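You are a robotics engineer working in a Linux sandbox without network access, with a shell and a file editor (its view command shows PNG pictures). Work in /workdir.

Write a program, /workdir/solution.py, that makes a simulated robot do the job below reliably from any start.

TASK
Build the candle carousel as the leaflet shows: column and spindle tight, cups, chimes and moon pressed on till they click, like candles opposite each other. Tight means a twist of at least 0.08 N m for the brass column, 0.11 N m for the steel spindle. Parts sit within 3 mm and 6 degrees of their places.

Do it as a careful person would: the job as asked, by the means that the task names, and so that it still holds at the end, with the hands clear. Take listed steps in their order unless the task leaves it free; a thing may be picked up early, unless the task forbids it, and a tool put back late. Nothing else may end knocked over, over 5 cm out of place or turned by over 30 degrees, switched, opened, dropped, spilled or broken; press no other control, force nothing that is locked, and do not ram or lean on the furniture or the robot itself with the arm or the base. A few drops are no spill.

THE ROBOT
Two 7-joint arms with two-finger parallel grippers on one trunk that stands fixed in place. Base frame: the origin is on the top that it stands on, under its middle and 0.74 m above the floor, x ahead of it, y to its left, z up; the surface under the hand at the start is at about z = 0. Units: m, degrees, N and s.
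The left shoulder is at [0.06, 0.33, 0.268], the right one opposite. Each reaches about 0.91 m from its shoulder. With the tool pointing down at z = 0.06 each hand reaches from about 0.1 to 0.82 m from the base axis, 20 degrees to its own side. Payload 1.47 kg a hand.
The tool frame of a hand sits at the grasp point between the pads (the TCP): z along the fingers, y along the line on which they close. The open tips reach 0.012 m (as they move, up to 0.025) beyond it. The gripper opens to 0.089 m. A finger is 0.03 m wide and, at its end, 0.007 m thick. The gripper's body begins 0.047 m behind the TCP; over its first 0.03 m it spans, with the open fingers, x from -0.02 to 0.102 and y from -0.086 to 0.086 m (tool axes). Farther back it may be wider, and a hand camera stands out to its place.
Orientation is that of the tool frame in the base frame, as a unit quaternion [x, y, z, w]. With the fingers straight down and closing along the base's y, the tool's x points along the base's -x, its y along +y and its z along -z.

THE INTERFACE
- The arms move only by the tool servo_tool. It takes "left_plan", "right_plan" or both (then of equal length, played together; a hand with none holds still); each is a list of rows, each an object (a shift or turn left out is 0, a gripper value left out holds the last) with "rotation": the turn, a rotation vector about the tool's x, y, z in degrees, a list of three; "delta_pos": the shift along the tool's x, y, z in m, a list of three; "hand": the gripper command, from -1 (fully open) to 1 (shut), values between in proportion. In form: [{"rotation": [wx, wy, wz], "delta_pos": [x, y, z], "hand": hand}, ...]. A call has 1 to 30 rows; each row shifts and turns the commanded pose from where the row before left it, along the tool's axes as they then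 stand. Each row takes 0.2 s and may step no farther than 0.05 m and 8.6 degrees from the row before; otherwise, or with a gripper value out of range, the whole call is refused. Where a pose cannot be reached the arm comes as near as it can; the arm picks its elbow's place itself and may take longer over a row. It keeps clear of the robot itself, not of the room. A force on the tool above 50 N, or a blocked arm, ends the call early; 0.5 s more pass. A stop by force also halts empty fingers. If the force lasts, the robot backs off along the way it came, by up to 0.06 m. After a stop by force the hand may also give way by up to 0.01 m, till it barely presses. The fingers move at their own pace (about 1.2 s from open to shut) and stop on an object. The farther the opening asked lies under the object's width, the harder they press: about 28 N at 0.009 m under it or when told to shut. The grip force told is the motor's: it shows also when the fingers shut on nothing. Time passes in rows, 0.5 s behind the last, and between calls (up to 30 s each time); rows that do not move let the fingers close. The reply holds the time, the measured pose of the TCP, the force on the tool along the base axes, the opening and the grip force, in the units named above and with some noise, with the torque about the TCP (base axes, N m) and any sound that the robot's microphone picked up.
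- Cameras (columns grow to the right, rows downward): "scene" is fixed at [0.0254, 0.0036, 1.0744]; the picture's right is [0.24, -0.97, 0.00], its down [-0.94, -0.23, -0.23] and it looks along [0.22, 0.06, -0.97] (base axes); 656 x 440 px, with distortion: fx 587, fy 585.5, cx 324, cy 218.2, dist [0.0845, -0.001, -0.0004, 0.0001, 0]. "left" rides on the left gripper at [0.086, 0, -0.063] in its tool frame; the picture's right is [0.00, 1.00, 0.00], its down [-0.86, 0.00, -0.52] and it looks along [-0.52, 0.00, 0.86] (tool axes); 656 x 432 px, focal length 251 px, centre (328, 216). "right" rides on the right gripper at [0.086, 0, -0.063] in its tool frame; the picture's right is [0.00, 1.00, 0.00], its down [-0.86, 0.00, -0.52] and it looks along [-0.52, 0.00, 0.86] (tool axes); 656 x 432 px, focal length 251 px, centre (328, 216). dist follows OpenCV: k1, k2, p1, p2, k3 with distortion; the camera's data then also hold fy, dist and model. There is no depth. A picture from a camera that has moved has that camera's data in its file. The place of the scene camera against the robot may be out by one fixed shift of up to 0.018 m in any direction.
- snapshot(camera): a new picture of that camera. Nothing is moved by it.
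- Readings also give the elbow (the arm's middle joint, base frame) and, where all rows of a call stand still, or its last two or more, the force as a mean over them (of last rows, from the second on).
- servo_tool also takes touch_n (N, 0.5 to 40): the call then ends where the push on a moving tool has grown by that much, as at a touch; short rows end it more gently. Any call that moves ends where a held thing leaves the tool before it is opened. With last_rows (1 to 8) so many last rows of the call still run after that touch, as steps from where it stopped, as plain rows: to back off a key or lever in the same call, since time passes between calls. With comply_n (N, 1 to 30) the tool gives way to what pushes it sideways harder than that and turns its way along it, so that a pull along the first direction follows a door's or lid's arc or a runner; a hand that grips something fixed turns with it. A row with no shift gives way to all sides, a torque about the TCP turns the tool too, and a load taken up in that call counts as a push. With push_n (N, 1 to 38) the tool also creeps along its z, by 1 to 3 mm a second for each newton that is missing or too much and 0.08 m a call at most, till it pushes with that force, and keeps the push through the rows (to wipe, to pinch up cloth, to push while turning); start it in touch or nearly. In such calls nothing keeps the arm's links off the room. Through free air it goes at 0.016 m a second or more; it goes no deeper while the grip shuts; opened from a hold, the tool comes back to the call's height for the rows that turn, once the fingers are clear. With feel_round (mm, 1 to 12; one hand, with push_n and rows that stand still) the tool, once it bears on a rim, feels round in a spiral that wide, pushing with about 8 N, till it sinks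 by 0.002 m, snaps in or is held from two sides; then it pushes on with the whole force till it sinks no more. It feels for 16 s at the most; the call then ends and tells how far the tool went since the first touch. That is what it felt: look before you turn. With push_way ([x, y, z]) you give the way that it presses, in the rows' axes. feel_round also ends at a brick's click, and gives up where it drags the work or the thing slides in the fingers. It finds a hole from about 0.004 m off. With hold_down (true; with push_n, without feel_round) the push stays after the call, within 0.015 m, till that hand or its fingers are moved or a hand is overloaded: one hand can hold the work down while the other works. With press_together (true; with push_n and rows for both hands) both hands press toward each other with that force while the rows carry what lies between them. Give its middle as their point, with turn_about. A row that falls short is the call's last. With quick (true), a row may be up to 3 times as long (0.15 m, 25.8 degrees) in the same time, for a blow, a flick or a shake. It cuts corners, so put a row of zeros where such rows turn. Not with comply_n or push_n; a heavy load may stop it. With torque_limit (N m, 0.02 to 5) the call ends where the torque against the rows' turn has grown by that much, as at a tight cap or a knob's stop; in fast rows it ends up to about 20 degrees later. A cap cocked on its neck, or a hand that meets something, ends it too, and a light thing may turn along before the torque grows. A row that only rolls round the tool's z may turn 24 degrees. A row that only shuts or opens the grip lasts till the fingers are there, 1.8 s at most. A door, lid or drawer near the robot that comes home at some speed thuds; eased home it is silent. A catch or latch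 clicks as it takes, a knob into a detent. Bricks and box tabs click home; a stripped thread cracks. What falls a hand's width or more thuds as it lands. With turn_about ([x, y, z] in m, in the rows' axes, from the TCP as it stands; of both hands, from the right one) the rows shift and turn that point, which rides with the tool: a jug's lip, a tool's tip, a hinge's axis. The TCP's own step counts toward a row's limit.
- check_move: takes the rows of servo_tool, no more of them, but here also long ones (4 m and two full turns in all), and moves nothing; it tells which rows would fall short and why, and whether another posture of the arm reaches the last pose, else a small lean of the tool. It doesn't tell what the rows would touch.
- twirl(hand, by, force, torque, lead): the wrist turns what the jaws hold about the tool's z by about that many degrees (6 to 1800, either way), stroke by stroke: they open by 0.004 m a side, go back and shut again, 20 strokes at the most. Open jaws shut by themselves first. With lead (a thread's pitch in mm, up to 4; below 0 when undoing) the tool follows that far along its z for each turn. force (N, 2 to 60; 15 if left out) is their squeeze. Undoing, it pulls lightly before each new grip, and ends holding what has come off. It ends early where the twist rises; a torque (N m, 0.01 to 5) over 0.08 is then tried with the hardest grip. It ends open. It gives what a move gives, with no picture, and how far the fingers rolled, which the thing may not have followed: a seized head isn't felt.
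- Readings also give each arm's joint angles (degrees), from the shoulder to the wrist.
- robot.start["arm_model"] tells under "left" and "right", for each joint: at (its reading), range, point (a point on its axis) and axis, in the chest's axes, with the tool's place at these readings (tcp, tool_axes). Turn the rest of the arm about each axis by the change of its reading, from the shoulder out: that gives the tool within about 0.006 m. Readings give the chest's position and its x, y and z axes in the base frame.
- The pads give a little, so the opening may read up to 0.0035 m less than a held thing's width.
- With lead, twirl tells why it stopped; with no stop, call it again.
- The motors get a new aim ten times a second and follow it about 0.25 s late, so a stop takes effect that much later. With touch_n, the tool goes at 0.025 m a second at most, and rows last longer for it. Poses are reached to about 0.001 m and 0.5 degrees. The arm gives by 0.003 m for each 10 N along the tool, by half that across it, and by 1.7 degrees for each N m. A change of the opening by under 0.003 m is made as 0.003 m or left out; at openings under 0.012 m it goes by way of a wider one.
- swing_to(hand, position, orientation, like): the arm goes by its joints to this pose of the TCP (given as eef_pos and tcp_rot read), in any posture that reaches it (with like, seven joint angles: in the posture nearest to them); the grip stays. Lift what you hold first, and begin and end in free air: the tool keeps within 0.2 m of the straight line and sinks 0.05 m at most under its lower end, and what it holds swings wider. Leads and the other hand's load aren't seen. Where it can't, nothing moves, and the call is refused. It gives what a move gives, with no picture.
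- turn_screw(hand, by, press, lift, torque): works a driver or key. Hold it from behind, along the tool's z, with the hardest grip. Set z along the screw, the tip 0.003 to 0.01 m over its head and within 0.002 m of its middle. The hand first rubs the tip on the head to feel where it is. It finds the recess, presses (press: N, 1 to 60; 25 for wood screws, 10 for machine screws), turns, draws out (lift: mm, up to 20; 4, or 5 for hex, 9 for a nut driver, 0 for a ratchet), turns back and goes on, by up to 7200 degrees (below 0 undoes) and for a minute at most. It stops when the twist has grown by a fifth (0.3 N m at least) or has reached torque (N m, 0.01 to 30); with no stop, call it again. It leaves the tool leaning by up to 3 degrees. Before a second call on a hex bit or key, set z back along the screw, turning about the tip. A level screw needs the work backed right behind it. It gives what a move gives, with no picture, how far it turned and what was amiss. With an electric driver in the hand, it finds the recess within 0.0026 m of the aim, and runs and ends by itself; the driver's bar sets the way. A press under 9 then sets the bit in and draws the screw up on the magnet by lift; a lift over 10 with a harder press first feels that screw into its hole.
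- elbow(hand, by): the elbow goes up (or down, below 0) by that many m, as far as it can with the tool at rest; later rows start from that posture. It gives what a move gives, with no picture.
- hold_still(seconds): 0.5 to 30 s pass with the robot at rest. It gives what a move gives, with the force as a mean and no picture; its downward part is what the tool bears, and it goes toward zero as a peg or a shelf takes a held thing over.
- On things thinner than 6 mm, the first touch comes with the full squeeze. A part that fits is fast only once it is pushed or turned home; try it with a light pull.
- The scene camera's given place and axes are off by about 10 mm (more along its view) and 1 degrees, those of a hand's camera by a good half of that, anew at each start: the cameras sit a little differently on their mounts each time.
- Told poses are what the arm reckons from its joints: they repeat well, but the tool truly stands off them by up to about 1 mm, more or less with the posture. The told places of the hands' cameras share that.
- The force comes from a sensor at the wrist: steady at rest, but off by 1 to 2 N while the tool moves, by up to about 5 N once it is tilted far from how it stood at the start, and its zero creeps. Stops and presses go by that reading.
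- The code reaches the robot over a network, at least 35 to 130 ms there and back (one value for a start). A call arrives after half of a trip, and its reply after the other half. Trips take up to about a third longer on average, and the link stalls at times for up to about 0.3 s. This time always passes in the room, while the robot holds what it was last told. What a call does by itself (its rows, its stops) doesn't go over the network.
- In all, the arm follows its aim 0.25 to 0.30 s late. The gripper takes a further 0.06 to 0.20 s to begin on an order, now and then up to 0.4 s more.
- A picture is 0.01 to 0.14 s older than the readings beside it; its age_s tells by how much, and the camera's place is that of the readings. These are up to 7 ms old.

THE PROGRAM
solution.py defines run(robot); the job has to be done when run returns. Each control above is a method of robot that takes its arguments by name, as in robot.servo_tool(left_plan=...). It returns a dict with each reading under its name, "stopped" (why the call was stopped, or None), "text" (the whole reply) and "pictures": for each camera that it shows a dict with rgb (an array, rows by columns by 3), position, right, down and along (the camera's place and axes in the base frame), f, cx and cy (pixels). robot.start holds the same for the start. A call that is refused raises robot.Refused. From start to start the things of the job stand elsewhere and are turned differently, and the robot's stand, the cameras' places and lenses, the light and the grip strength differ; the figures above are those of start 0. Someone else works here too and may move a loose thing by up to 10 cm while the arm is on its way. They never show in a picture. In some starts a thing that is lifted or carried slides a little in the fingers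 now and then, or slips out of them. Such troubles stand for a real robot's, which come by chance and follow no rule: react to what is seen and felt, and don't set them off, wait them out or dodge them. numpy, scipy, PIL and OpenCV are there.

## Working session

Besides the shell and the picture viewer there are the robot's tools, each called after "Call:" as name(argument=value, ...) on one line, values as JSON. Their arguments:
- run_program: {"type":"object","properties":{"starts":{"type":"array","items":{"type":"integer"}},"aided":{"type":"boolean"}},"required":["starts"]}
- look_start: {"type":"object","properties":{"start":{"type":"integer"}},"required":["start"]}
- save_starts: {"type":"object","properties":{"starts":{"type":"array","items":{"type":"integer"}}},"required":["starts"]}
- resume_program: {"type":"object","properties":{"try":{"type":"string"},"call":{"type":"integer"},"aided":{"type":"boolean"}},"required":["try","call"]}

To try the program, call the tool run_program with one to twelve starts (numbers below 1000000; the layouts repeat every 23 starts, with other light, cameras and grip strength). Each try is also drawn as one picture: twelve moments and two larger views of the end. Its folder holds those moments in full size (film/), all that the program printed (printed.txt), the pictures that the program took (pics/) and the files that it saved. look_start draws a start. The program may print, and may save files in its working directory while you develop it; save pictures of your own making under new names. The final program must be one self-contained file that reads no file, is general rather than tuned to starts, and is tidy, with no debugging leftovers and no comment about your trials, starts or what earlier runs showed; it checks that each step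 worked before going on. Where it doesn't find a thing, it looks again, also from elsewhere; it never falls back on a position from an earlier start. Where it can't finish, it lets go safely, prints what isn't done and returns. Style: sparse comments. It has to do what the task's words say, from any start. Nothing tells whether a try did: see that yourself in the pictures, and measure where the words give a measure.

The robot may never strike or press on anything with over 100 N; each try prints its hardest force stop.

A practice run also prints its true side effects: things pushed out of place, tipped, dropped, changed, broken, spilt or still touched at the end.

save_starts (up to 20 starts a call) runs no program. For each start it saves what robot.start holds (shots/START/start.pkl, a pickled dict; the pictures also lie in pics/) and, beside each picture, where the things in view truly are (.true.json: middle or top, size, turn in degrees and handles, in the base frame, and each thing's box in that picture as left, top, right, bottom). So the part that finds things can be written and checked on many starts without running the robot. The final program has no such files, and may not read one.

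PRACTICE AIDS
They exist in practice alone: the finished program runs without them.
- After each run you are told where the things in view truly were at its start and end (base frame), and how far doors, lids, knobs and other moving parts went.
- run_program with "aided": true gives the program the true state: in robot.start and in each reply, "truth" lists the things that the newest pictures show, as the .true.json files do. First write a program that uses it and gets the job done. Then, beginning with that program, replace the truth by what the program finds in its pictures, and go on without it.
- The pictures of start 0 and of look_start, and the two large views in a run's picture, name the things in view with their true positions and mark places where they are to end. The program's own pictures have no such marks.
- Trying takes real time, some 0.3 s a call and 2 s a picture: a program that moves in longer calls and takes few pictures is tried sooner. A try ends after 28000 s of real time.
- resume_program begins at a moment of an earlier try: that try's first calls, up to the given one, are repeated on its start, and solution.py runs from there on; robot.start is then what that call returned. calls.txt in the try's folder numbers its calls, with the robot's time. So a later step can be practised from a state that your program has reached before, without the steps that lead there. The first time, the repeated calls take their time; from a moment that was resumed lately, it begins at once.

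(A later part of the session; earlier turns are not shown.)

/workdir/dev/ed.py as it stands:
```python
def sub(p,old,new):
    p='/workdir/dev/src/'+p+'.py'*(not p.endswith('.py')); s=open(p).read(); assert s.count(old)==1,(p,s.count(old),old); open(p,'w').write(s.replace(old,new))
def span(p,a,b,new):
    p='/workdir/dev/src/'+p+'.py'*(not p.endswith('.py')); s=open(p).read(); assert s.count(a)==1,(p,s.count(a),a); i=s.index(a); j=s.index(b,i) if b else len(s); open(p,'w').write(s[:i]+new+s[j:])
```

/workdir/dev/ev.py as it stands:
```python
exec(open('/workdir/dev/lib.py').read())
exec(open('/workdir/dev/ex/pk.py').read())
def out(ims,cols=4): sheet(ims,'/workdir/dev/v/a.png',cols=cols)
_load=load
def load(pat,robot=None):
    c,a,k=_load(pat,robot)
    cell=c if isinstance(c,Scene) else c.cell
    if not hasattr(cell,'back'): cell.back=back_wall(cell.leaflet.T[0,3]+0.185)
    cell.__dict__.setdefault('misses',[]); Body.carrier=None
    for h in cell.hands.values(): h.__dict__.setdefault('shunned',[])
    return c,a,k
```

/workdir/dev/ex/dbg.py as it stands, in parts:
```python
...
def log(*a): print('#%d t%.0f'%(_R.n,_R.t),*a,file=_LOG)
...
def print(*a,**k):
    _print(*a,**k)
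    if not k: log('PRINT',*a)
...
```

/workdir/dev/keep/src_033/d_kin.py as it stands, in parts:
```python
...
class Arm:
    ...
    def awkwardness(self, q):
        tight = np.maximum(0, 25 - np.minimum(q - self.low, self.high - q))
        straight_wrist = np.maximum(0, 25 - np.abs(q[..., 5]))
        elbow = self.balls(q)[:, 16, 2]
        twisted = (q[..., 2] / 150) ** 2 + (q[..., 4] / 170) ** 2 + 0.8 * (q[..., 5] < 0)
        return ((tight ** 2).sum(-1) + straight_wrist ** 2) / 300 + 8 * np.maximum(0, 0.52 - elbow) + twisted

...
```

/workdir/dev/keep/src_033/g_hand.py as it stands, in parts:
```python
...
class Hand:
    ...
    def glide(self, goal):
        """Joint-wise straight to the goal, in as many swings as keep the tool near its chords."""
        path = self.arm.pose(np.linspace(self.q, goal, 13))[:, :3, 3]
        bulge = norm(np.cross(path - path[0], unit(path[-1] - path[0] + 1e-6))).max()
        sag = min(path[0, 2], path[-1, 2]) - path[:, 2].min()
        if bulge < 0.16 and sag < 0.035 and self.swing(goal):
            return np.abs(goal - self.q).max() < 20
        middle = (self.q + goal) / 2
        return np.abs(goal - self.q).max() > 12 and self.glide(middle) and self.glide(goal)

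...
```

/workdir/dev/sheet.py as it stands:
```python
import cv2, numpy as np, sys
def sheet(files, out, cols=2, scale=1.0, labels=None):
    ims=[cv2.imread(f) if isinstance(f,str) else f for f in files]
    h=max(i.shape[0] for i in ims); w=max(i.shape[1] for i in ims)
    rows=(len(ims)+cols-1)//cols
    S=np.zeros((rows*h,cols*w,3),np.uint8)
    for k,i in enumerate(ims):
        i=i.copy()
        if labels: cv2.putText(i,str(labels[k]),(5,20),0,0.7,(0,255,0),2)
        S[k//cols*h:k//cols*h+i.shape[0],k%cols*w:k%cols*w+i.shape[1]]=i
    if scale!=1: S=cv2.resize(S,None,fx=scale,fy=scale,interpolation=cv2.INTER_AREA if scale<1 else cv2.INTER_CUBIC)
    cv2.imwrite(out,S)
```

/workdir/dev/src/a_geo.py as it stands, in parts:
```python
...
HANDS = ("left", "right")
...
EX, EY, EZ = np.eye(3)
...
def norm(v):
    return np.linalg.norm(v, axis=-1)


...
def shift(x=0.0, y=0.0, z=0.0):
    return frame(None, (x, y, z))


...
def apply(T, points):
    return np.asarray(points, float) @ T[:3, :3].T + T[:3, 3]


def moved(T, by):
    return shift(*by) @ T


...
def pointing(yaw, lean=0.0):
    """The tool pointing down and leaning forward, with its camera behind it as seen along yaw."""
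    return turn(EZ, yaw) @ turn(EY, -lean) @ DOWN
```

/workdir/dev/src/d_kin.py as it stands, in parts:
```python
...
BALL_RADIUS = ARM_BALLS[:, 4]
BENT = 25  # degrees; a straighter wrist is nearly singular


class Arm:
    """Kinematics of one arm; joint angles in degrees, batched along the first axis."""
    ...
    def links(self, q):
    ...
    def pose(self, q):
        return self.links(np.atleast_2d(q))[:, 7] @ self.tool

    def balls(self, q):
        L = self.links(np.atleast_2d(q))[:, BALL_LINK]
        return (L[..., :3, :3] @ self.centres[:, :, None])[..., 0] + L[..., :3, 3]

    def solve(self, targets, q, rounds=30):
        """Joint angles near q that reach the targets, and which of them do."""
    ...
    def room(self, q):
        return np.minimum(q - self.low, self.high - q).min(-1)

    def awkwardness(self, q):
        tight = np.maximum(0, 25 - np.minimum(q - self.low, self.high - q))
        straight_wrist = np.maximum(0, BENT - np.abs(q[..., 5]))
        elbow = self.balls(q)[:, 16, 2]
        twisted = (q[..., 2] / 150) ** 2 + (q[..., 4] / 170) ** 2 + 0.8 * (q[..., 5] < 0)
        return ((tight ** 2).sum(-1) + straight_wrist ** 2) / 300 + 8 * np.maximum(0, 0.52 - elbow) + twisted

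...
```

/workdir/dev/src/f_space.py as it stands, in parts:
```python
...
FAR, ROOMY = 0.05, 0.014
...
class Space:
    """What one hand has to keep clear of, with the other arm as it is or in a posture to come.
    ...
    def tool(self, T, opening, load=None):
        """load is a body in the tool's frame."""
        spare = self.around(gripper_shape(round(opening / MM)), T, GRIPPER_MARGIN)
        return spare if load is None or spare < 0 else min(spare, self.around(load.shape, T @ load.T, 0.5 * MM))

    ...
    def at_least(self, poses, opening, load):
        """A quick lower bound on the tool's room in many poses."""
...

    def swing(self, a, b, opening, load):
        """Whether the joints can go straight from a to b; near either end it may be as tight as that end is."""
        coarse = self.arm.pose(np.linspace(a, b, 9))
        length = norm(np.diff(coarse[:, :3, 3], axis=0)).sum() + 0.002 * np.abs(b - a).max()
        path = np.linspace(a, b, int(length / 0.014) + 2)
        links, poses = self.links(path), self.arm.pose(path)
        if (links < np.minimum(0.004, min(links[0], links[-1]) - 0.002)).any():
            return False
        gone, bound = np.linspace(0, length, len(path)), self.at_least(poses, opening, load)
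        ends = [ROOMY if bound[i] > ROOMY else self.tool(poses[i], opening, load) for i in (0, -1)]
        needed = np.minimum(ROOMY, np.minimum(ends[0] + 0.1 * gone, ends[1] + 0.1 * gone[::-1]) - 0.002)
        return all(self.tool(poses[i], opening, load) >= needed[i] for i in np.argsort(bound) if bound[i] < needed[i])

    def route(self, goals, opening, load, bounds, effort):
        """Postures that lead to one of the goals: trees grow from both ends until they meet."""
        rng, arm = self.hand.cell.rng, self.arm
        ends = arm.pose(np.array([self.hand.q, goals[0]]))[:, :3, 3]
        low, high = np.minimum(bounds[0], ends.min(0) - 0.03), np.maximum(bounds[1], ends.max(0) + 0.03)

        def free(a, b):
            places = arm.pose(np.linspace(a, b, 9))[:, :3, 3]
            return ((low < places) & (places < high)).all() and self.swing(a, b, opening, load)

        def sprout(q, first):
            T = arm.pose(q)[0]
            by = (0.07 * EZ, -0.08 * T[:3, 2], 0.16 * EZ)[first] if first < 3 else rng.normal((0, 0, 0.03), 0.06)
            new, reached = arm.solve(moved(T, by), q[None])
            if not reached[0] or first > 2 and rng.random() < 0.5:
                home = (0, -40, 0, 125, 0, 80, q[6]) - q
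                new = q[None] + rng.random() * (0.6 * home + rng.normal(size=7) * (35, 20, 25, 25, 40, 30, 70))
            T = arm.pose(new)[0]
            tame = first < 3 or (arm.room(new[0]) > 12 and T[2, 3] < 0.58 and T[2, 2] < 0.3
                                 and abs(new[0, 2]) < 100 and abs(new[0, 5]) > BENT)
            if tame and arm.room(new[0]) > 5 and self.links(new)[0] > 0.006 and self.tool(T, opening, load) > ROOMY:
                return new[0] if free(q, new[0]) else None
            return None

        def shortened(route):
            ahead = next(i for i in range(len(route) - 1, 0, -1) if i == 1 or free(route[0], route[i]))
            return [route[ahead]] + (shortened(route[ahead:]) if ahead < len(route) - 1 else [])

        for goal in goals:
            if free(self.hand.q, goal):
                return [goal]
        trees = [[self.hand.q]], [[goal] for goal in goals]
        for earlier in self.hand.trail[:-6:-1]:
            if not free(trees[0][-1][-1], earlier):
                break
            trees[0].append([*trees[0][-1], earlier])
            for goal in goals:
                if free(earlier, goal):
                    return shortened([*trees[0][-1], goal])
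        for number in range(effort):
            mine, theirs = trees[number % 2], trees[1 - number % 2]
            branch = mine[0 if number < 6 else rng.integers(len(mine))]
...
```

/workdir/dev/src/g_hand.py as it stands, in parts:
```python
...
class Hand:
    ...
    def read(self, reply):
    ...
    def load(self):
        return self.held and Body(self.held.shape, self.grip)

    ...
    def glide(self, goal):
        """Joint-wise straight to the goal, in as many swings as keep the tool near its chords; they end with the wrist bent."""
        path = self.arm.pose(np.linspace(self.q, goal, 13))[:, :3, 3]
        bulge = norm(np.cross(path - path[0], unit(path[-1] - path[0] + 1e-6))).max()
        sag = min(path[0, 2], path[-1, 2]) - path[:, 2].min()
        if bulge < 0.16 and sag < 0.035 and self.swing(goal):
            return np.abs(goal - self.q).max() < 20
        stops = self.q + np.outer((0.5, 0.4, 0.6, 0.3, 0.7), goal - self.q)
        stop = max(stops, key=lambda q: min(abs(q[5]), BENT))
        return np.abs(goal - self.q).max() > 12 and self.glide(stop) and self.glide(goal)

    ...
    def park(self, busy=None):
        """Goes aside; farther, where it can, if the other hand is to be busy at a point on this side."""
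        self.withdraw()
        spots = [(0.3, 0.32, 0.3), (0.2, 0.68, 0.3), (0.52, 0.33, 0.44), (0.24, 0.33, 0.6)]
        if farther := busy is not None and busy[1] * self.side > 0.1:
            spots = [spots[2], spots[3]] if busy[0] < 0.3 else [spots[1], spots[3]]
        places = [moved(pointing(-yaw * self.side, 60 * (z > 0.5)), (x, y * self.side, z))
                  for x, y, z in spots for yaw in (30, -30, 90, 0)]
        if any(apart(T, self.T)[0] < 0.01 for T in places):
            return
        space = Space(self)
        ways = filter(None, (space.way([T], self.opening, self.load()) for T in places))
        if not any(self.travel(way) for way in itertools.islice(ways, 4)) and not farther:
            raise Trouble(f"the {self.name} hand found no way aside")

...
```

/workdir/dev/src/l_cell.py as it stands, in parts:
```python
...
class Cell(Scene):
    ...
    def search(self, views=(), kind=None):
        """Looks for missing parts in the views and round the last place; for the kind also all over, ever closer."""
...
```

```bash
cd /workdir && grep '^#3\(0[89]\|1[0-9]\|2[0-9]\) ' runs/035_start97/log.txt | sed 's/!! hardest press.*//' | cut -c1-330; grep '^#300 ' runs/035_start97/log.txt | head -1; echo; grep '^#20[5-9] ' runs/035_start66/log.txt | cut -c1-200; grep -h ' like ' runs/035*/log.txt | awk '{for(i=1;i<=NF;i++) if($i=="off" && $(i+1)>=15) print}' | sed 's/!! hardest press.*//; s/F \[[^]]*\] Mz [-0-9.]* //' | cut -c1-200; grep -l 'leant on\|hardest press' runs/03*/log.txt
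```

```text
#308 t586   . swing l [300.8 320.  300.3] F [ 0.3 -0.5  0.2] Mz -0.03 o 0.0 q [ -5 -49   5 144   4  84 148] off 0 
#309 t590   . swing l [312.9 106.7 153.8] F [ 0.3 -0.7  0.2] Mz 0.05 o 0.0 q [ 51   3   8 129 -26  81 -30] off 7 
#310 t590   . servo l [313.1 106.6 116.6] F [ 0.2 -0.6  0.3] Mz 0.03 o 0.0 q [ 51   8   8 130 -28  76 -27] 
#311 t590   . snap left
#311 t590 < inspect 2 views m0.60 -> [328.7 112.6 26.4] y-13.4 t90.7 m0.66 moved [0.3 0.3 0.1 | -0.4 0.3 -0.0]  
#312 t592   . servo l [313.3 106.5 154.5] F [ 0.2 -1.1  0.8] Mz 0.05 o 0.0 q [ 51   3   8 129 -26  81 -30] 
#313 t596   . swing l [283.  158.4 434.7] F [ 0.  -0.1  0.5] Mz -0.03 o 0.0 q [ -4 -36  27 109  10 106  83] off 0 
#314 t600   . swing l [277.1   3.1 529.1] F [ 0.  -0.7  0.3] Mz -0.04 o 0.0 q [ 28 -47  10 128  44  57  62] off 82 like [-54 -62  -5 122  57 112  86] !! the left forearm leant on something, up to 111 N | hardest press of base, trunk or arm so far: 60 N | stops so far: 2 | stopped (left hand): the arm was blocked (forearm on some
#314 t600 TIGHT left wall -15 ball 18
#314 t600 < fetch TROUBLE the left hand was stopped: stopped (left hand): the arm was blocked (forearm on something outside); the commanded pose is now the measured one
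#314 t600 PRINT Trouble: the left hand was stopped: stopped (left hand): the arm was blocked (forearm on something outside); the commanded pose is now the measured one.
#314 t600 > recover
#315 t602   . swing l [300.2 319.9 299.4] F [-0.3 -0.6  0.1] Mz -0.02 o 0.0 q [ -5 -48   5 144   4  85 148] off 1 
#315 t602 > search
#315 t602 < search [] 
#315 t602 > fetch spindle
#315 t602 > inspect spindle
#316 t608   . swing l [347.7 157.8 149.6] F [-0.1 -0.1  0.4] Mz -0.03 o 0.0 q [  21  -20   10  151    4   49 -112] off 1 
#317 t609   . servo l [348.1 157.2 112.4] F [-0.1 -0.3  0.3] Mz -0.02 o 0.0 q [  21  -15   10  153    4   42 -111] 
#318 t609   . snap left
#319 t610   . servo l [347.4 157.6 149.2] F [ 0.  -0.4  0.4] Mz -0.02 o 0.0 q [  21  -20   10  151    4   49 -112] 
#320 t613   . swing l [335.9 113.7 154.1] F [ 0.1 -0.4  0.7] Mz 0.00 o 0.0 q [ 39  16   2 111  -4  93  -4] off 3 
#321 t614   . servo l [335.8 113.6 116.6] F [ 0.  -0.2  0.3] Mz 0.02 o 0.0 q [ 39  19   2 113  -4  88  -4] 
#322 t614   . snap left
#322 t614 < inspect 2 views m0.66 -> [328.7 112.1 27.0] y-13.0 t90.9 m0.64 moved [0.2 -0.7 -0.5 | 0.1 -0.4 -0.0]  
#323 t615   . servo l [335.6 113.5 153.9] F [ 0.2 -0.5  0.3] Mz 0.00 o 0.0 q [ 39  16   2 111  -4  93  -4] 
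#324 t620   . swing l [216.  205.9 442.5] F [ 0.2 -0.1  0.3] Mz 0.01 o 0.0 q [ 10 -30  25 105  -3 126 121] off 2 
#325 t623   . swing l [172.2 358.3 570.6] F [-0.4 -0.8  0.5] Mz 0.04 o 0.0 q [-142  -48   -4  102   48  164   97] off 92 like [-49 -65 -14 113  33 113 159] 
#326 t625   . swing l [239.9 329.8 599.7] F [-0.2 -0.6  0.4] Mz 0.00 o 0.0 q [-109  -54   -4  115   74  148   97] off 42 like [-67 -59 -10 118  60 118 110] 
#326 t625 > pick left spindle
#327 t628   . servo l [239.9 329.9 599.9] F [-0.3 -0.5  0. ] Mz 0.03 o 25.9 q [-109  -54   -4  115   75  148   97] 
#328 t632   . swing l [247.8 240.7 541.4] F [ 0.  -0.4  0.3] Mz -0.03 o 25.9 q [-60 -64   1 120  55 123  66] off 3 
#329 t634   . swing l [329.4 109.7 153.3] F [-0.2 -0.4  0.5] Mz -0.02 o 25.9 q [ -9 -27  47 148  25  53 136] off 0 
#300 t564   . swing l [404.9  95.3 456.7] F [ 0.  -0.4  0.2] Mz 0.00 o 0.0 q [  25  -45   -1  143 -128   -4   98] off 95 like [-18 -50  29 161 -33 -35  42] !! the left forearm leant on something, up to 50 N | hardest press of base, trunk or arm so far: 49 N | stops so far: 1 | stopped (left hand): the arm was blocked (forearm on something outside); =

#205 t372   . snap right
#205 t372 > check_carousel
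#205 t372 < check_carousel True [339.5 -150.1 -0.0] y79.2 t0.0 0.88/1.00 
#206 t373   . servo r [ 343.5 -151.   159.3] F [-0.5 -0.1 -0.9] Mz -0.01 o 17.3 q [ 27  -7  -2 136  12  69  28]
#207 t374   . servo r [ 343.7 -151.   149.8] F [-0.3 -0.2 -0.9] Mz -0.01 o 17.3 q [ 27  -6  -2 136  12  68  28]
#207 t374 REFUSED swing_to left it found no way there; nothing moved [ 74.  18. -16.  99.   5.  64.  38.] from [-34. -54.  23. 143.  18.  89. 130.] other [ 27.  -6.  -2. 136.  12.  68.  28.]
#208 t377   . swing l [400.9 131.7 320.6] F [-0.1  0.2 -0.2] Mz 0.00 o 28.1 q [ 20 -18   4 121  12  77  84] off 0
#208 t377 TIGHT left wall -7 ball 18
#208 t377 REFUSED swing_to left it found no way there; nothing moved [ 74.  18. -16.  99.   5.  64.  38.] from [ 20. -18.   4. 121.  12.  77.  84.] other [ 27.  -6.  -2. 136.  12.  67.  28.]
#209 t379   . swing l [401.9  -4.4 272.4] F [-0.1  0.3 -0.1] Mz 0.00 o 28.1 q [ 41   0   0 110   8  70  60] off 6
#209 t379 REFUSED swing_to left it found no way there; nothing moved [ 74.  18. -16.  99.   5.  64.  38.] from [ 41.  -0.  -0. 110.   8.  70.  60.] other [ 27.  -6.  -2. 136.  12.  67.  28.]
#209 t379 REFUSED swing_to left it found no way there; nothing moved [ 57.   9.  -8. 105.   7.  67.  49.] from [ 41.  -0.  -0. 110.   8.  70.  60.] other [ 27.  -6.  -2. 136.  12.  67.  28.]
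#767 t1171   . swing r [ 465.2 -244.   124.6] o 15.6 q [-12  -2  24 137   2  45  71] off 15 like [  3  -2   9 137   1  44  71]
#924 t1364   . swing r [ 420.9 -273.8  110.1] o 14.0 q [  7   0  14 139 -27  57 -52] off 17 like [ 24   0  -3 139 -27  57 -52]
#453 t786   . swing l [456.5 172.8 153.7] o 25.5 q [ 22  -1  17 137 -51  56 -57] off 20 like [ 42  -1  -3 137 -51  56 -57]
#802 t1300   . swing r [ 394.4 -260.8  117.2] o 20.7 q [-31   1  22 140  37  67  37] off 22 like [ -9   1   0 140  38  67  37]
#976 t1542   . swing r [ 519.8 -330.1  439.8] o 14.0 q [-18   1  18  81   0  98 150] off 18 like [  0   1   0  81   0  98 150]
#547 t886   . swing l [301.3 -86.2 228.4] o 20.0 q [  42    2   18  114    0   63 -113] off 18 like [  60    2    0  114    0   63 -114]
#563 t893   . swing l [356.7 -32.1 229.8] o 27.6 q [  69   -1  -18  118    0   62 -165] off 28 like [  40   -1   10  118    0   62 -166]
#873 t1430   . swing l [239.4 329.8 599.6] o 20.7 q [  -6  -42  -20   96 -147  -84  -46] off 207 like [-67 -59 -10 118  60 118 110]
#875 t1438   . swing l [480.6 289.2 618.1] o 13.7 q [ 59 -43 -24 108 132 -32  53] off 253 like [   2  -30  -16  110 -120  -36  -43]
#803 t1257   . swing r [ 457.4 -246.4  113.7] o 14.1 q [-18  -2  30 139   1  43 161] off 17 like [-36  -2  48 139   2  43 160]
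#463 t767   . swing l [459.7 129.9 164. ] o 28.8 q [ 44   0 -17 128   2  52 -92] off 17 like [ 26   0   0 128   2  52 -92]
#911 t1394   . swing r [ 390.8 -846.9  405.7] o 14.0 q [-35  -2 -14 111 -64  38 137] off 24 like [-59  -2   9 111 -63  38 136]
#763 t1175   . swing l [381.8 -10.  288.5] o 12.7 q [ 29  -2  17 110   1  72  57] off 18 like [ 46  -2   0 109   0  73  58]
#869 t1339   . swing r [ 384.6 -854.7  399.3] o 13.9 q [-31  -1 -20 111 -65  37 136] off 21 like [-52  -1   1 111 -64  38 136]
#919 t1410   . swing l [551.9 -48.6 404.1] o 13.9 q [ 44   0  -8 106   9  34  -2] off 30 like [ 14   0  22 106   8  34  -1]
#298 t558   . swing l [156.5 322.9 493.9] o 0.0 q [  10  -52   -7  108 -175  -95  -27] off 207 like [-27 -75  -8 123  18 112 127]
#300 t564   . swing l [404.9  95.3 456.7] o 0.0 q [  25  -45   -1  143 -128   -4   98] off 95 like [-18 -50  29 161 -33 -35  42] !! the left forearm leant on something, up to 50 N | hardest press of b
#314 t600   . swing l [277.1   3.1 529.1] o 0.0 q [ 28 -47  10 128  44  57  62] off 82 like [-54 -62  -5 122  57 112  86] !! the left forearm leant on something, up to 111 N | hardest press of base, t
#325 t623   . swing l [172.2 358.3 570.6] o 0.0 q [-142  -48   -4  102   48  164   97] off 92 like [-49 -65 -14 113  33 113 159] 
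#326 t625   . swing l [239.9 329.8 599.7] o 0.0 q [-109  -54   -4  115   74  148   97] off 42 like [-67 -59 -10 118  60 118 110] 
runs/035_start97/log.txt
```

```bash
cd /workdir && cat > dev/t_dev.py <<'E'
exec(open('/workdir/dev/lib.py').read())
import re,glob
st=pickle.load(open('/workdir/shots/0/start.pkl','rb'))
arm={h[0]:Arm(st['arm_model'][h],shift(*st['chest position'])) for h in HANDS}
V=lambda s:np.array(s.split(),float)
rows=[]
for f in sorted(glob.glob('/workdir/runs/03*/log.txt')):
    for l in open(f):
        if m:=re.search(r'swing (.) .* q \[([^\]]*)\] off (\d+)(?: like \[([^\]]*)\])?',l):
            if 'left the tool' in l: continue
            h=m.group(1); q=V(m.group(2)); off=int(m.group(3)); like=V(m.group(4)) if m.group(4) else q
            rows.append((h,q,like,off,f[14:-8]+l.split()[0],bool(m.group(4)),0))
        elif m:=re.search(r'REFUSED swing_to (\w+) (.*?) \[([^\]]*)\] from \[([^\]]*)\]',l):
            rows.append((m.group(1)[0],V(m.group(3)),V(m.group(3)),0,f[14:-8]+l.split()[0],True,1))
def feat(h,q):
    A=arm[h]; b=A.balls(q)[0]; T=A.pose(q)[0]; L=A.links(q[None])[0]; w=apply(L[5],A.points[5]); w=apply(L[5],A.shoulder+(-0.025,0,0.6355)); e=b[16]
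    return norm((w-A.shoulder)[:2]),w[2],e[2],w[2]-e[2],T[2,3],T[2,2],norm(w-A.shoulder)
F=np.array([feat(r[0],r[2]) for r in rows]); ref=np.array([r[6] for r in rows])==1
bad=np.array([r[3]>=12 and abs(r[1][1])>8 for r in rows])
np.set_printoptions(precision=3,suppress=True,linewidth=200)
if __name__=='__main__':
  for r,f in zip(rows,F):
    if r[3]>=12 and abs(r[1][1])>8: print(r[4],r[0],r[2].astype(int),'off',r[3],'known' if r[5] else '',f)
  print('r x wrist z: bad/refused/all')
  for lo in np.arange(0,0.3,0.03):
    print('%.2f'%lo,*['%2d/%3d/%-4d'%(bad[m].sum(),ref[m].sum(),m.sum()) for z in np.arange(0.25,0.85,0.07) for m in [(F[:,0]>=lo)&(F[:,0]<lo+0.03+(lo>0.26))&(F[:,1]>=z)&(F[:,1]<z+0.07)]])
  print(np.arange(0.25,0.85,0.07))
E
python3 dev/t_dev.py
```

```text
030_start1#1477 r [-150  -32  -55  156  145  -48   17] off 16  [ 0.247  0.358  0.532 -0.175  0.109 -1.     0.263]
030_start1#1479 r [-150  -31  -55  156  145  -48   17] off 16  [ 0.248  0.355  0.535 -0.179  0.108 -1.     0.263]
030_start4#832 l [104 -52 -32 125 112 -17  30] off 37  [ 0.212  0.619  0.483  0.135  0.556 -0.025  0.41 ]
030_start4#954 l [ 18 -45 -11 136 -77  28  36] off 22  [ 0.182  0.579  0.512  0.068  0.555 -0.19   0.361]
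030_start5#695 r [  75  -48  -45  106 -154  -26  -75] off 234  [0.285 0.662 0.492 0.171 0.639 0.079 0.487]
030_start5#745 r [  37  -39  -42  117 -113  -52 -108] off 43  [0.28  0.612 0.52  0.092 0.626 0.066 0.444]
031_start29#1265 r [  81  -56   53  122   -6  106 -111] off 32  [ 0.307  0.559  0.458  0.101  0.387 -0.675  0.423]
031_start29#1268 r [122 -40  30 108 -27 132 -98] off 34  [ 0.224  0.692  0.522  0.17   0.506 -0.684  0.479]
032_start36#44 l [ 30 -27  14 144 -68 148  45] off 33  [ 0.257  0.462  0.552 -0.09   0.496  0.271  0.323]
032_start40#482 l [-113  -59    1  110   57  165   33] off 30  [ 0.01   0.74   0.464  0.276  0.542 -0.721  0.472]
034_start51#612 r [  75  -49  -44  106 -156  -26  -74] off 235  [0.28  0.666 0.489 0.177 0.642 0.087 0.487]
035_start61#873 l [-67 -59 -10 118  60 118 110] off 207 known [ 0.073  0.702  0.463  0.238  0.602 -0.498  0.44 ]
035_start61#875 l [   2  -30  -16  110 -120  -36  -43] off 253 known [ 0.237  0.676  0.547  0.129  0.624 -0.092  0.472]
035_start97#298 l [-27 -75  -8 123  18 112 127] off 207 known [ 0.086  0.678  0.394  0.284  0.493 -0.86   0.419]
035_start97#300 l [-18 -50  29 161 -33 -35  42] off 95 known [ 0.179  0.423  0.491 -0.068  0.464 -0.03   0.237]
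035_start97#314 l [-54 -62  -5 122  57 112  86] off 82 known [ 0.041  0.689  0.452  0.237  0.573 -0.563  0.423]
035_start97#325 l [-49 -65 -14 113  33 113 159] off 92 known [ 0.107  0.715  0.438  0.277  0.571 -0.707  0.46 ]
035_start97#326 l [-67 -59 -10 118  60 118 110] off 42 known [ 0.073  0.702  0.463  0.238  0.602 -0.498  0.44 ]
r x wrist z: bad/refused/all
0.00  0/  0/0     0/  0/0     0/  0/0     0/  0/0     0/  0/0     0/  0/0     1/  0/2     0/  0/0     0/  0/0   
0.03  0/  0/0     0/  0/0     0/  0/0     0/  0/3     0/  0/1     0/  0/0     1/  0/1     0/  0/0     0/  0/0   
0.06  0/  0/0     0/  0/0     0/  0/11    0/  0/96    0/  0/24    0/  0/1     3/  0/4     0/  0/0     0/  0/0   
0.09  0/  0/0     0/  9/25    0/  0/74    0/  0/84    0/  0/3     0/  0/3     1/  0/3     0/  0/0     0/  0/0   
0.12  0/  0/1     0/  6/145   0/  0/180   0/  0/108   0/  0/29    0/  0/8     0/  0/3     0/  0/0     0/  0/0   
0.15  0/  5/9     0/  2/233   1/  2/295   0/  0/144   0/  4/2282  0/  1/85    0/  1/27    0/  0/2     0/  0/0   
0.18  0/  8/66    0/  2/390   0/  6/559   0/  1/257   1/  2/34    0/  0/17    0/  0/2     0/  0/0     0/  0/2   
0.21  0/  5/53    0/  5/539   0/ 23/659   0/  7/194   0/  8/55    1/  0/8     2/  0/4     0/  0/2     0/  0/0   
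0.24  0/  1/75    2/  7/513   0/ 45/590   1/ 32/227   0/ 15/84    0/  0/8     0/  0/6     0/  0/2     0/  0/0   
0.27  0/  2/64    0/ 18/1831  0/124/1779  0/102/1468  1/ 32/743   3/  0/59    0/  0/84    0/  0/5     0/  0/0   
[0.25 0.32 0.39 0.46 0.53 0.6  0.67 0.74 0.81]
```

```bash
cd /workdir && ls runs/035_start66/ev | grep '^02[01]'; cat > /tmp/r4.py <<'E'
exec(open('/workdir/dev/ev.py').read())
c,a,k=load('035_start66/ev/0205_check_carousel.pkl'); h=c.hands['left']
sp=Space(h,other_q=np.array([27,-6,-2,136,12,68,28.]))
path=np.linspace(h.q,[74,18,-16,99,5,64,38],11); print(h.q,c.wall.T[1,3])
print((sp.links(path)*1000).round())
b=h.arm.balls(path)
print(((c.wall.T[1,3]-b[:,:,1]-BALL_RADIUS).min(1)*1000).round())
print(sp.swing(path[0],path[-1],h.opening,None))
E
python3 /tmp/r4.py; grep '^#\(19[5-9]\|20[0-9]\|21[0-4]\) ' runs/035_start66/log.txt | cut -c1-190
```

```text
0203_place.pkl
0205_check_carousel.pkl
0214_follow_slide.pkl
0214_insert.pkl
0214_measure.pkl
[-34.4 -54.   23.2 142.7  18.5  89.3 129.5] 0.452
[ 49.  50.  34.   2. -15. -18.  -5.  22.  47. -21. -77.]
[59. 60. 44. 12. -5. -8.  5. 32. 69. 70. 70.]
True
#195 t358   . servo r [ 191.6 -235.8  154.5] F [-0.4 -0.1 -0.2] Mz 0.05 o 27.7 q [ 33 -24  22 154  -7  86 -22]
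#196 t360   . swing r [ 186.9 -257.8  157. ] F [-0.7 -0.5  0. ] Mz 0.03 o 27.7 q [ 83 -63 -37 165 -31  95  10] off 4
#197 t362   . servo r [ 186.4 -257.7   57.2] F [-0.4 -0.1 -0.1] Mz 0.03 o 27.7 q [ 84 -48 -54 174 -46  72  12]
#198 t362   . snap right
#198 t362 > approach right bar
#199 t362   . servo r [ 186.7 -259.9   54.9] F [-0.5 -0.1  0. ] Mz 0.04 o 27.7 q [ 83 -48 -55 174 -46  71  11]
#200 t364   . servo r [ 182.6 -267.2   31. ] F [-0.2 -0.2  0.2] Mz 0.03 o 27.4 q [ 82 -43 -60 176 -51  64  11]
#201 t366   . servo r [ 182.6 -267.1   31. ] F [-0.4  0.   0.2] Mz 0.03 o 17.3 q [ 82 -43 -60 176 -51  64  11]
#201 t366 > lift right
#202 t368   . servo r [ 182.6 -267.4   47.8] F [-0.4 -0.1 -0.9] Mz 0.03 o 17.3 q [ 80 -48 -55 176 -48  70  10]
#203 t370   . servo r [ 182.8 -267.5  157.1] F [-0.5 -0.1 -0.9] Mz 0.04 o 17.3 q [ 81 -65 -36 166 -30  96   8]
#203 t370 < pick grasp [0.  0.  7.5] w17.6 fam (3, -1) lean 20 
#203 t370 < fetch right cpu 8.3
#203 t370 > place right
#203 t370 > bring right
#204 t372   . swing r [ 343.6 -151.2  157.3] F [-0.5 -0.3 -0.7] Mz -0.01 o 17.3 q [ 27  -7  -2 136  12  69  28] off 0
#205 t372   . snap right
#205 t372 > check_carousel
#205 t372 < check_carousel True [339.5 -150.1 -0.0] y79.2 t0.0 0.88/1.00 
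#206 t373   . servo r [ 343.5 -151.   159.3] F [-0.5 -0.1 -0.9] Mz -0.01 o 17.3 q [ 27  -7  -2 136  12  69  28]
#207 t374   . servo r [ 343.7 -151.   149.8] F [-0.3 -0.2 -0.9] Mz -0.01 o 17.3 q [ 27  -6  -2 136  12  68  28]
#207 t374 REFUSED swing_to left it found no way there; nothing moved [ 74.  18. -16.  99.   5.  64.  38.] from [-34. -54.  23. 143.  18.  89. 130.] other [ 27.  -6.  -2. 136.  12.  68.  28.]
#208 t377   . swing l [400.9 131.7 320.6] F [-0.1  0.2 -0.2] Mz 0.00 o 28.1 q [ 20 -18   4 121  12  77  84] off 0
#208 t377 TIGHT left wall -7 ball 18
#208 t377 REFUSED swing_to left it found no way there; nothing moved [ 74.  18. -16.  99.   5.  64.  38.] from [ 20. -18.   4. 121.  12.  77.  84.] other [ 27.  -6.  -2. 136.  12.  67.  28.]
#209 t379   . swing l [401.9  -4.4 272.4] F [-0.1  0.3 -0.1] Mz 0.00 o 28.1 q [ 41   0   0 110   8  70  60] off 6
#209 t379 REFUSED swing_to left it found no way there; nothing moved [ 74.  18. -16.  99.   5.  64.  38.] from [ 41.  -0.  -0. 110.   8.  70.  60.] other [ 27.  -6.  -2. 136.  12.  67.  28.]
#209 t379 REFUSED swing_to left it found no way there; nothing moved [ 57.   9.  -8. 105.   7.  67.  49.] from [ 41.  -0.  -0. 110.   8.  70.  60.] other [ 27.  -6.  -2. 136.  12.  67.  28.]
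#210 t380   . swing l [392.9 -40.9 255.8] F [-0.1  0.1 -0.3] Mz 0.00 o 28.1 q [ 43   4   2 107   7  68  55] off 6
#210 t380 REFUSED swing_to left it found no way there; nothing moved [ 57.   9.  -8. 105.   7.  67.  49.] from [ 43.   4.   2. 107.   7.  68.  55.] other [ 27.  -6.  -2. 136.  12.  67.  28.]
#210 t380 REFUSED swing_to left it found no way there; nothing moved [ 50.   7.  -3. 106.   7.  68.  52.] from [ 43.   4.   2. 107.   7.  68.  55.] other [ 27.  -6.  -2. 136.  12.  67.  28.]
#210 t380 travel left False cpu 0.2
#210 t380 travel left False cpu 0.2
#210 t380 travel left False cpu 0.3
#210 t380 travel left False cpu 0.2
#210 t380 travel left False cpu 0.2
#211 t384   . swing l [144.9  56.8 256.5] F [-0.6 -0.1 -0.4] Mz -0.03 o 28.1 q [ 70 -11  -6 124   9  98  77] off 2
#212 t387   . swing l [ 275.6 -161.8  234. ] F [0.1 0.3 0.7] Mz -0.03 o 28.1 q [ 67  13  16 106 -47  71 -67] off 1
#213 t387   . snap left
#214 t387   . snap right
#214 t387 > follow_slide right
#214 t387 < follow_slide 2 views slid [-0.2 0.0 -0.2 | 0.0 -0.2 0.2] 
#214 t387 > measure right column
#214 t387 < measure 0.78 slid [-0.6 -0.1 -0.3 | -0.0 0.1 0.2] host [339.7 -150.2 14.0] y79.2 t0.1 0.84 
#214 t387 > insert right column
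```

```bash
cd /workdir && python3 - <<'E'
import re,glob,numpy as np,collections
c=collections.Counter()
for f in sorted(glob.glob('runs/03*/log.txt')):
    L=open(f).read().split('\n')
    for i,l in enumerate(L):
        if m:=re.search(r'> pick (\w+) (\w+)',l):
            for l2 in L[i:i+40]:
                if '> approach' in l2:
                    j=L.index(l2,i); p=re.search(r'\[([^\]]*)\]',L[j+1])
                    if p:
                        p=np.array(p.group(1).split(),float); s=1 if m.group(1)=='left' else -1
                        if p[1]*s<-60: print(f[5:-8],l,p)
                        c[m.group(1),p[1]*s<-60]+=1
                    break
print(c)
E
```

```text
030_start14 #172 t312 > pick left bar [ 204.3 -210.3   50.4]
031_start39 #193 t385 > pick right spindle [262.  278.3  76. ]
032_start37 #142 t277 > pick left bar [ 203.4 -209.9   50.6]
035_start60 #143 t281 > pick left bar [ 204.1 -209.6   51.6]
035_start62 #169 t322 > pick right spindle [263.  278.4  75.9]
Counter({('right', np.False_): 588, ('left', np.False_): 527, ('left', np.True_): 3, ('right', np.True_): 2})
```

```bash
cd /workdir && python3 - <<'E'
exec(open('/workdir/dev/ed.py').read())
sub('d_kin','''BENT = 25  # degrees; a straighter wrist is nearly singular
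''','')
sub('d_kin','np.maximum(0, BENT - np.abs(q[..., 5]))','np.maximum(0, 25 - np.abs(q[..., 5]))')
sub('d_kin','''    def awkwardness(self, q):''','''    def plainness(self, q):
        """Falls from 1 to 0 toward postures with the wrist straight or high over the shoulder, at which swings go astray."""
        wrist = self.balls(q)[:, 29] - self.shoulder
        return np.minimum(np.abs(q[:, 5]) / 25, norm(wrist - 0.45 * EZ) / 0.2).clip(max=1)

    def awkwardness(self, q):''')
sub('g_hand','''        stop = max(stops, key=lambda q: min(abs(q[5]), BENT))
''','''        stop = stops[self.arm.plainness(stops).argmax()]
''')
sub('g_hand','''keep the tool near its chords; they end with the wrist bent."""''','''keep the tool near its chords."""''')
sub('g_hand','''(0.52, 0.33, 0.44), (0.24, 0.33, 0.6)]
        if farther := busy is not None and busy[1] * self.side > 0.1:
            spots = [spots[2], spots[3]] if busy[0] < 0.3 else [spots[1], spots[3]]
        places = [moved(pointing(-yaw * self.side, 60 * (z > 0.5)), (x, y * self.side, z))
                  for x, y, z in spots for yaw in (30, -30, 90, 0)]
''','''(0.52, 0.33, 0.44), (0.22, 0.34, 0.27)]
        if farther := busy is not None and busy[1] * self.side > 0.1:
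            spots = [spots[2]] if busy[0] < 0.3 else [spots[1], spots[3]]
        places = [moved(pointing(-yaw * self.side), (x, y * self.side, z)) for x, y, z in spots for yaw in (30, -30, 90, 0)]
''')
span('f_space','''    def swing(self, a, b, opening, load):''','''        def shortened(route):''','''    def swing(self, a, b, opening, load):
        """Whether the joints can go straight from a to b; near either end it may be as tight as that end is."""
        def needed(first, last, enough):
            return np.minimum(enough, np.minimum(first + 0.1 * gone, last + 0.1 * gone[::-1]) - 0.002)

        coarse = self.arm.pose(np.linspace(a, b, 9))
        length = norm(np.diff(coarse[:, :3, 3], axis=0)).sum() + 0.002 * np.abs(b - a).max()
        path = np.linspace(a, b, int(length / 0.014) + 2)
        links, poses, gone = self.links(path), self.arm.pose(path), np.linspace(0, length, len(path))
        if (links < needed(links[0], links[-1], 0.004)).any():
            return False
        bound = self.at_least(poses, opening, load)
        least = needed(*(ROOMY if bound[i] > ROOMY else self.tool(poses[i], opening, load) for i in (0, -1)), ROOMY)
        return all(self.tool(poses[i], opening, load) >= least[i] for i in np.argsort(bound) if bound[i] < least[i])

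    def route(self, goals, opening, load, bounds, effort):
        """Postures that lead to one of the goals: trees grow from both ends until they meet."""
        rng, arm = self.hand.cell.rng, self.arm
        ends = arm.pose(np.array([self.hand.q, goals[0]]))[:, :3, 3]
        low, high = np.minimum(bounds[0], ends.min(0) - 0.03), np.maximum(bounds[1], ends.max(0) + 0.03)

        def free(a, b):
            places = arm.pose(np.linspace(a, b, 9))[:, :3, 3]
            return ((low < places) & (places < high)).all() and self.swing(a, b, opening, load)

        def roomy(q, spare):
            return self.links(q[None])[0] > 0.005 and self.tool(arm.pose(q)[0], opening, load) > spare

        def sprout(q, first):
            T = arm.pose(q)[0]
            by = (0.07 * EZ, -0.08 * T[:3, 2], 0.16 * EZ)[first] if first < 3 else rng.normal((0, 0, 0.03), 0.06)
            (new,), (reached,) = arm.solve(moved(T, by), q[None])
            if not reached or first > 2 and rng.random() < 0.5:
                home = (0, -40, 0, 125, 0, 80, q[6]) - q
                new = q + rng.random() * (0.6 * home + rng.normal(size=7) * (35, 20, 25, 25, 40, 30, 70))
            T = arm.pose(new)[0]
            tame = first < 3 or arm.room(new) > 12 and T[2, 3] < 0.58 and T[2, 2] < 0.3 and abs(new[2]) < 100
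            fine = tame and arm.room(new) > 5 and arm.plainness(new[None])[0] > 0.9
            return new if fine and roomy(new, ROOMY) and free(q, new) else None

''')
sub('f_space','''            if not free(trees[0][-1][-1], earlier):''','''            if not (roomy(earlier, 0.004) and free(trees[0][-1][-1], earlier)):''')
E
sed -n '/def route/,/return None$/p' dev/src/f_space.py | tail -32; grep -n "def pointing" -A3 dev/src/a_geo.py
export OMP_NUM_THREADS=1; (timeout 560 python3 dev/t_route.py 035_start97 034_start51 031_start20 035_start66 035_start62 > /tmp/a.txt 2>&1 & timeout 560 python3 dev/t_route.py 035_start61 032_start36 035_start59 031_start39 035_start60 > /tmp/b.txt 2>&1; wait); cat /tmp/a.txt /tmp/b.txt | cut -c1-230
```

```text
                home = (0, -40, 0, 125, 0, 80, q[6]) - q
                new = q + rng.random() * (0.6 * home + rng.normal(size=7) * (35, 20, 25, 25, 40, 30, 70))
            T = arm.pose(new)[0]
            tame = first < 3 or arm.room(new) > 12 and T[2, 3] < 0.58 and T[2, 2] < 0.3 and abs(new[2]) < 100
            fine = tame and arm.room(new) > 5 and arm.plainness(new[None])[0] > 0.9
            return new if fine and roomy(new, ROOMY) and free(q, new) else None

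        def shortened(route):
            ahead = next(i for i in range(len(route) - 1, 0, -1) if i == 1 or free(route[0], route[i]))
            return [route[ahead]] + (shortened(route[ahead:]) if ahead < len(route) - 1 else [])

        for goal in goals:
            if free(self.hand.q, goal):
                return [goal]
        trees = [[self.hand.q]], [[goal] for goal in goals]
        for earlier in self.hand.trail[:-6:-1]:
            if not (roomy(earlier, 0.004) and free(trees[0][-1][-1], earlier)):
                break
            trees[0].append([*trees[0][-1], earlier])
            for goal in goals:
                if free(earlier, goal):
                    return shortened([*trees[0][-1], goal])
        for number in range(effort):
            mine, theirs = trees[number % 2], trees[1 - number % 2]
            branch = mine[0 if number < 6 else rng.integers(len(mine))]
            if (new := sprout(branch[-1], number // 2)) is not None:
                mine.append([*branch, new])
                for other in sorted(theirs, key=lambda other: norm(other[-1] - new))[:3]:
                    if free(new, other[-1]):
                        route = [*branch, new, *other[::-1]]
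                        return shortened(route[::-1] if number % 2 else route)
        return None
123:def pointing(yaw, lean=0.0):
124-    """The tool pointing down and leaning forward, with its camera behind it as seen along yaw."""
125-    return turn(EZ, yaw) @ turn(EY, -lean) @ DOWN
035_start97 0256 spindle T no spindle was found
031_start20 0138 bar T the bar has to be laid down anew
031_start20 1091 vane T no vane was found
035_start66 0142 bar T the bar has to be laid down anew
035_start66 0163 bar T the bar has to be laid down anew
('empty', 'near', False) 91
('empty', 'near', False, 'cpu') 14
('empty', 'near', True) 611
('empty', 'near', True, 'cpu') 22
('load', 'near', False) 1
('load', 'near', False, 'cpu') 1
('load', 'near', True) 120
('load', 'near', True, 'cpu') 8
035_start61 1040 moon T the moon has to be laid down anew
035_start60 0928 vane load [-125.   -8.   -9.  163. -145.  -50.  148.] [-12. -20. -15. 153.  53.  89. -87.] box [ 0.1  -0.77  0.12] [ 0.33 -0.24  0.27]
035_start60 0978 moon T the moon has to be laid down anew
('empty', 'near', False) 68
('empty', 'near', False, 'cpu') 11
('empty', 'near', True) 608
('empty', 'near', True, 'cpu') 16
('load', 'free', True) 1
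('load', 'free', True, 'cpu') 0
('load', 'near', False) 2
('load', 'near', False, 'cpu') 2
('load', 'near', True) 119
('load', 'near', True, 'cpu') 7
```

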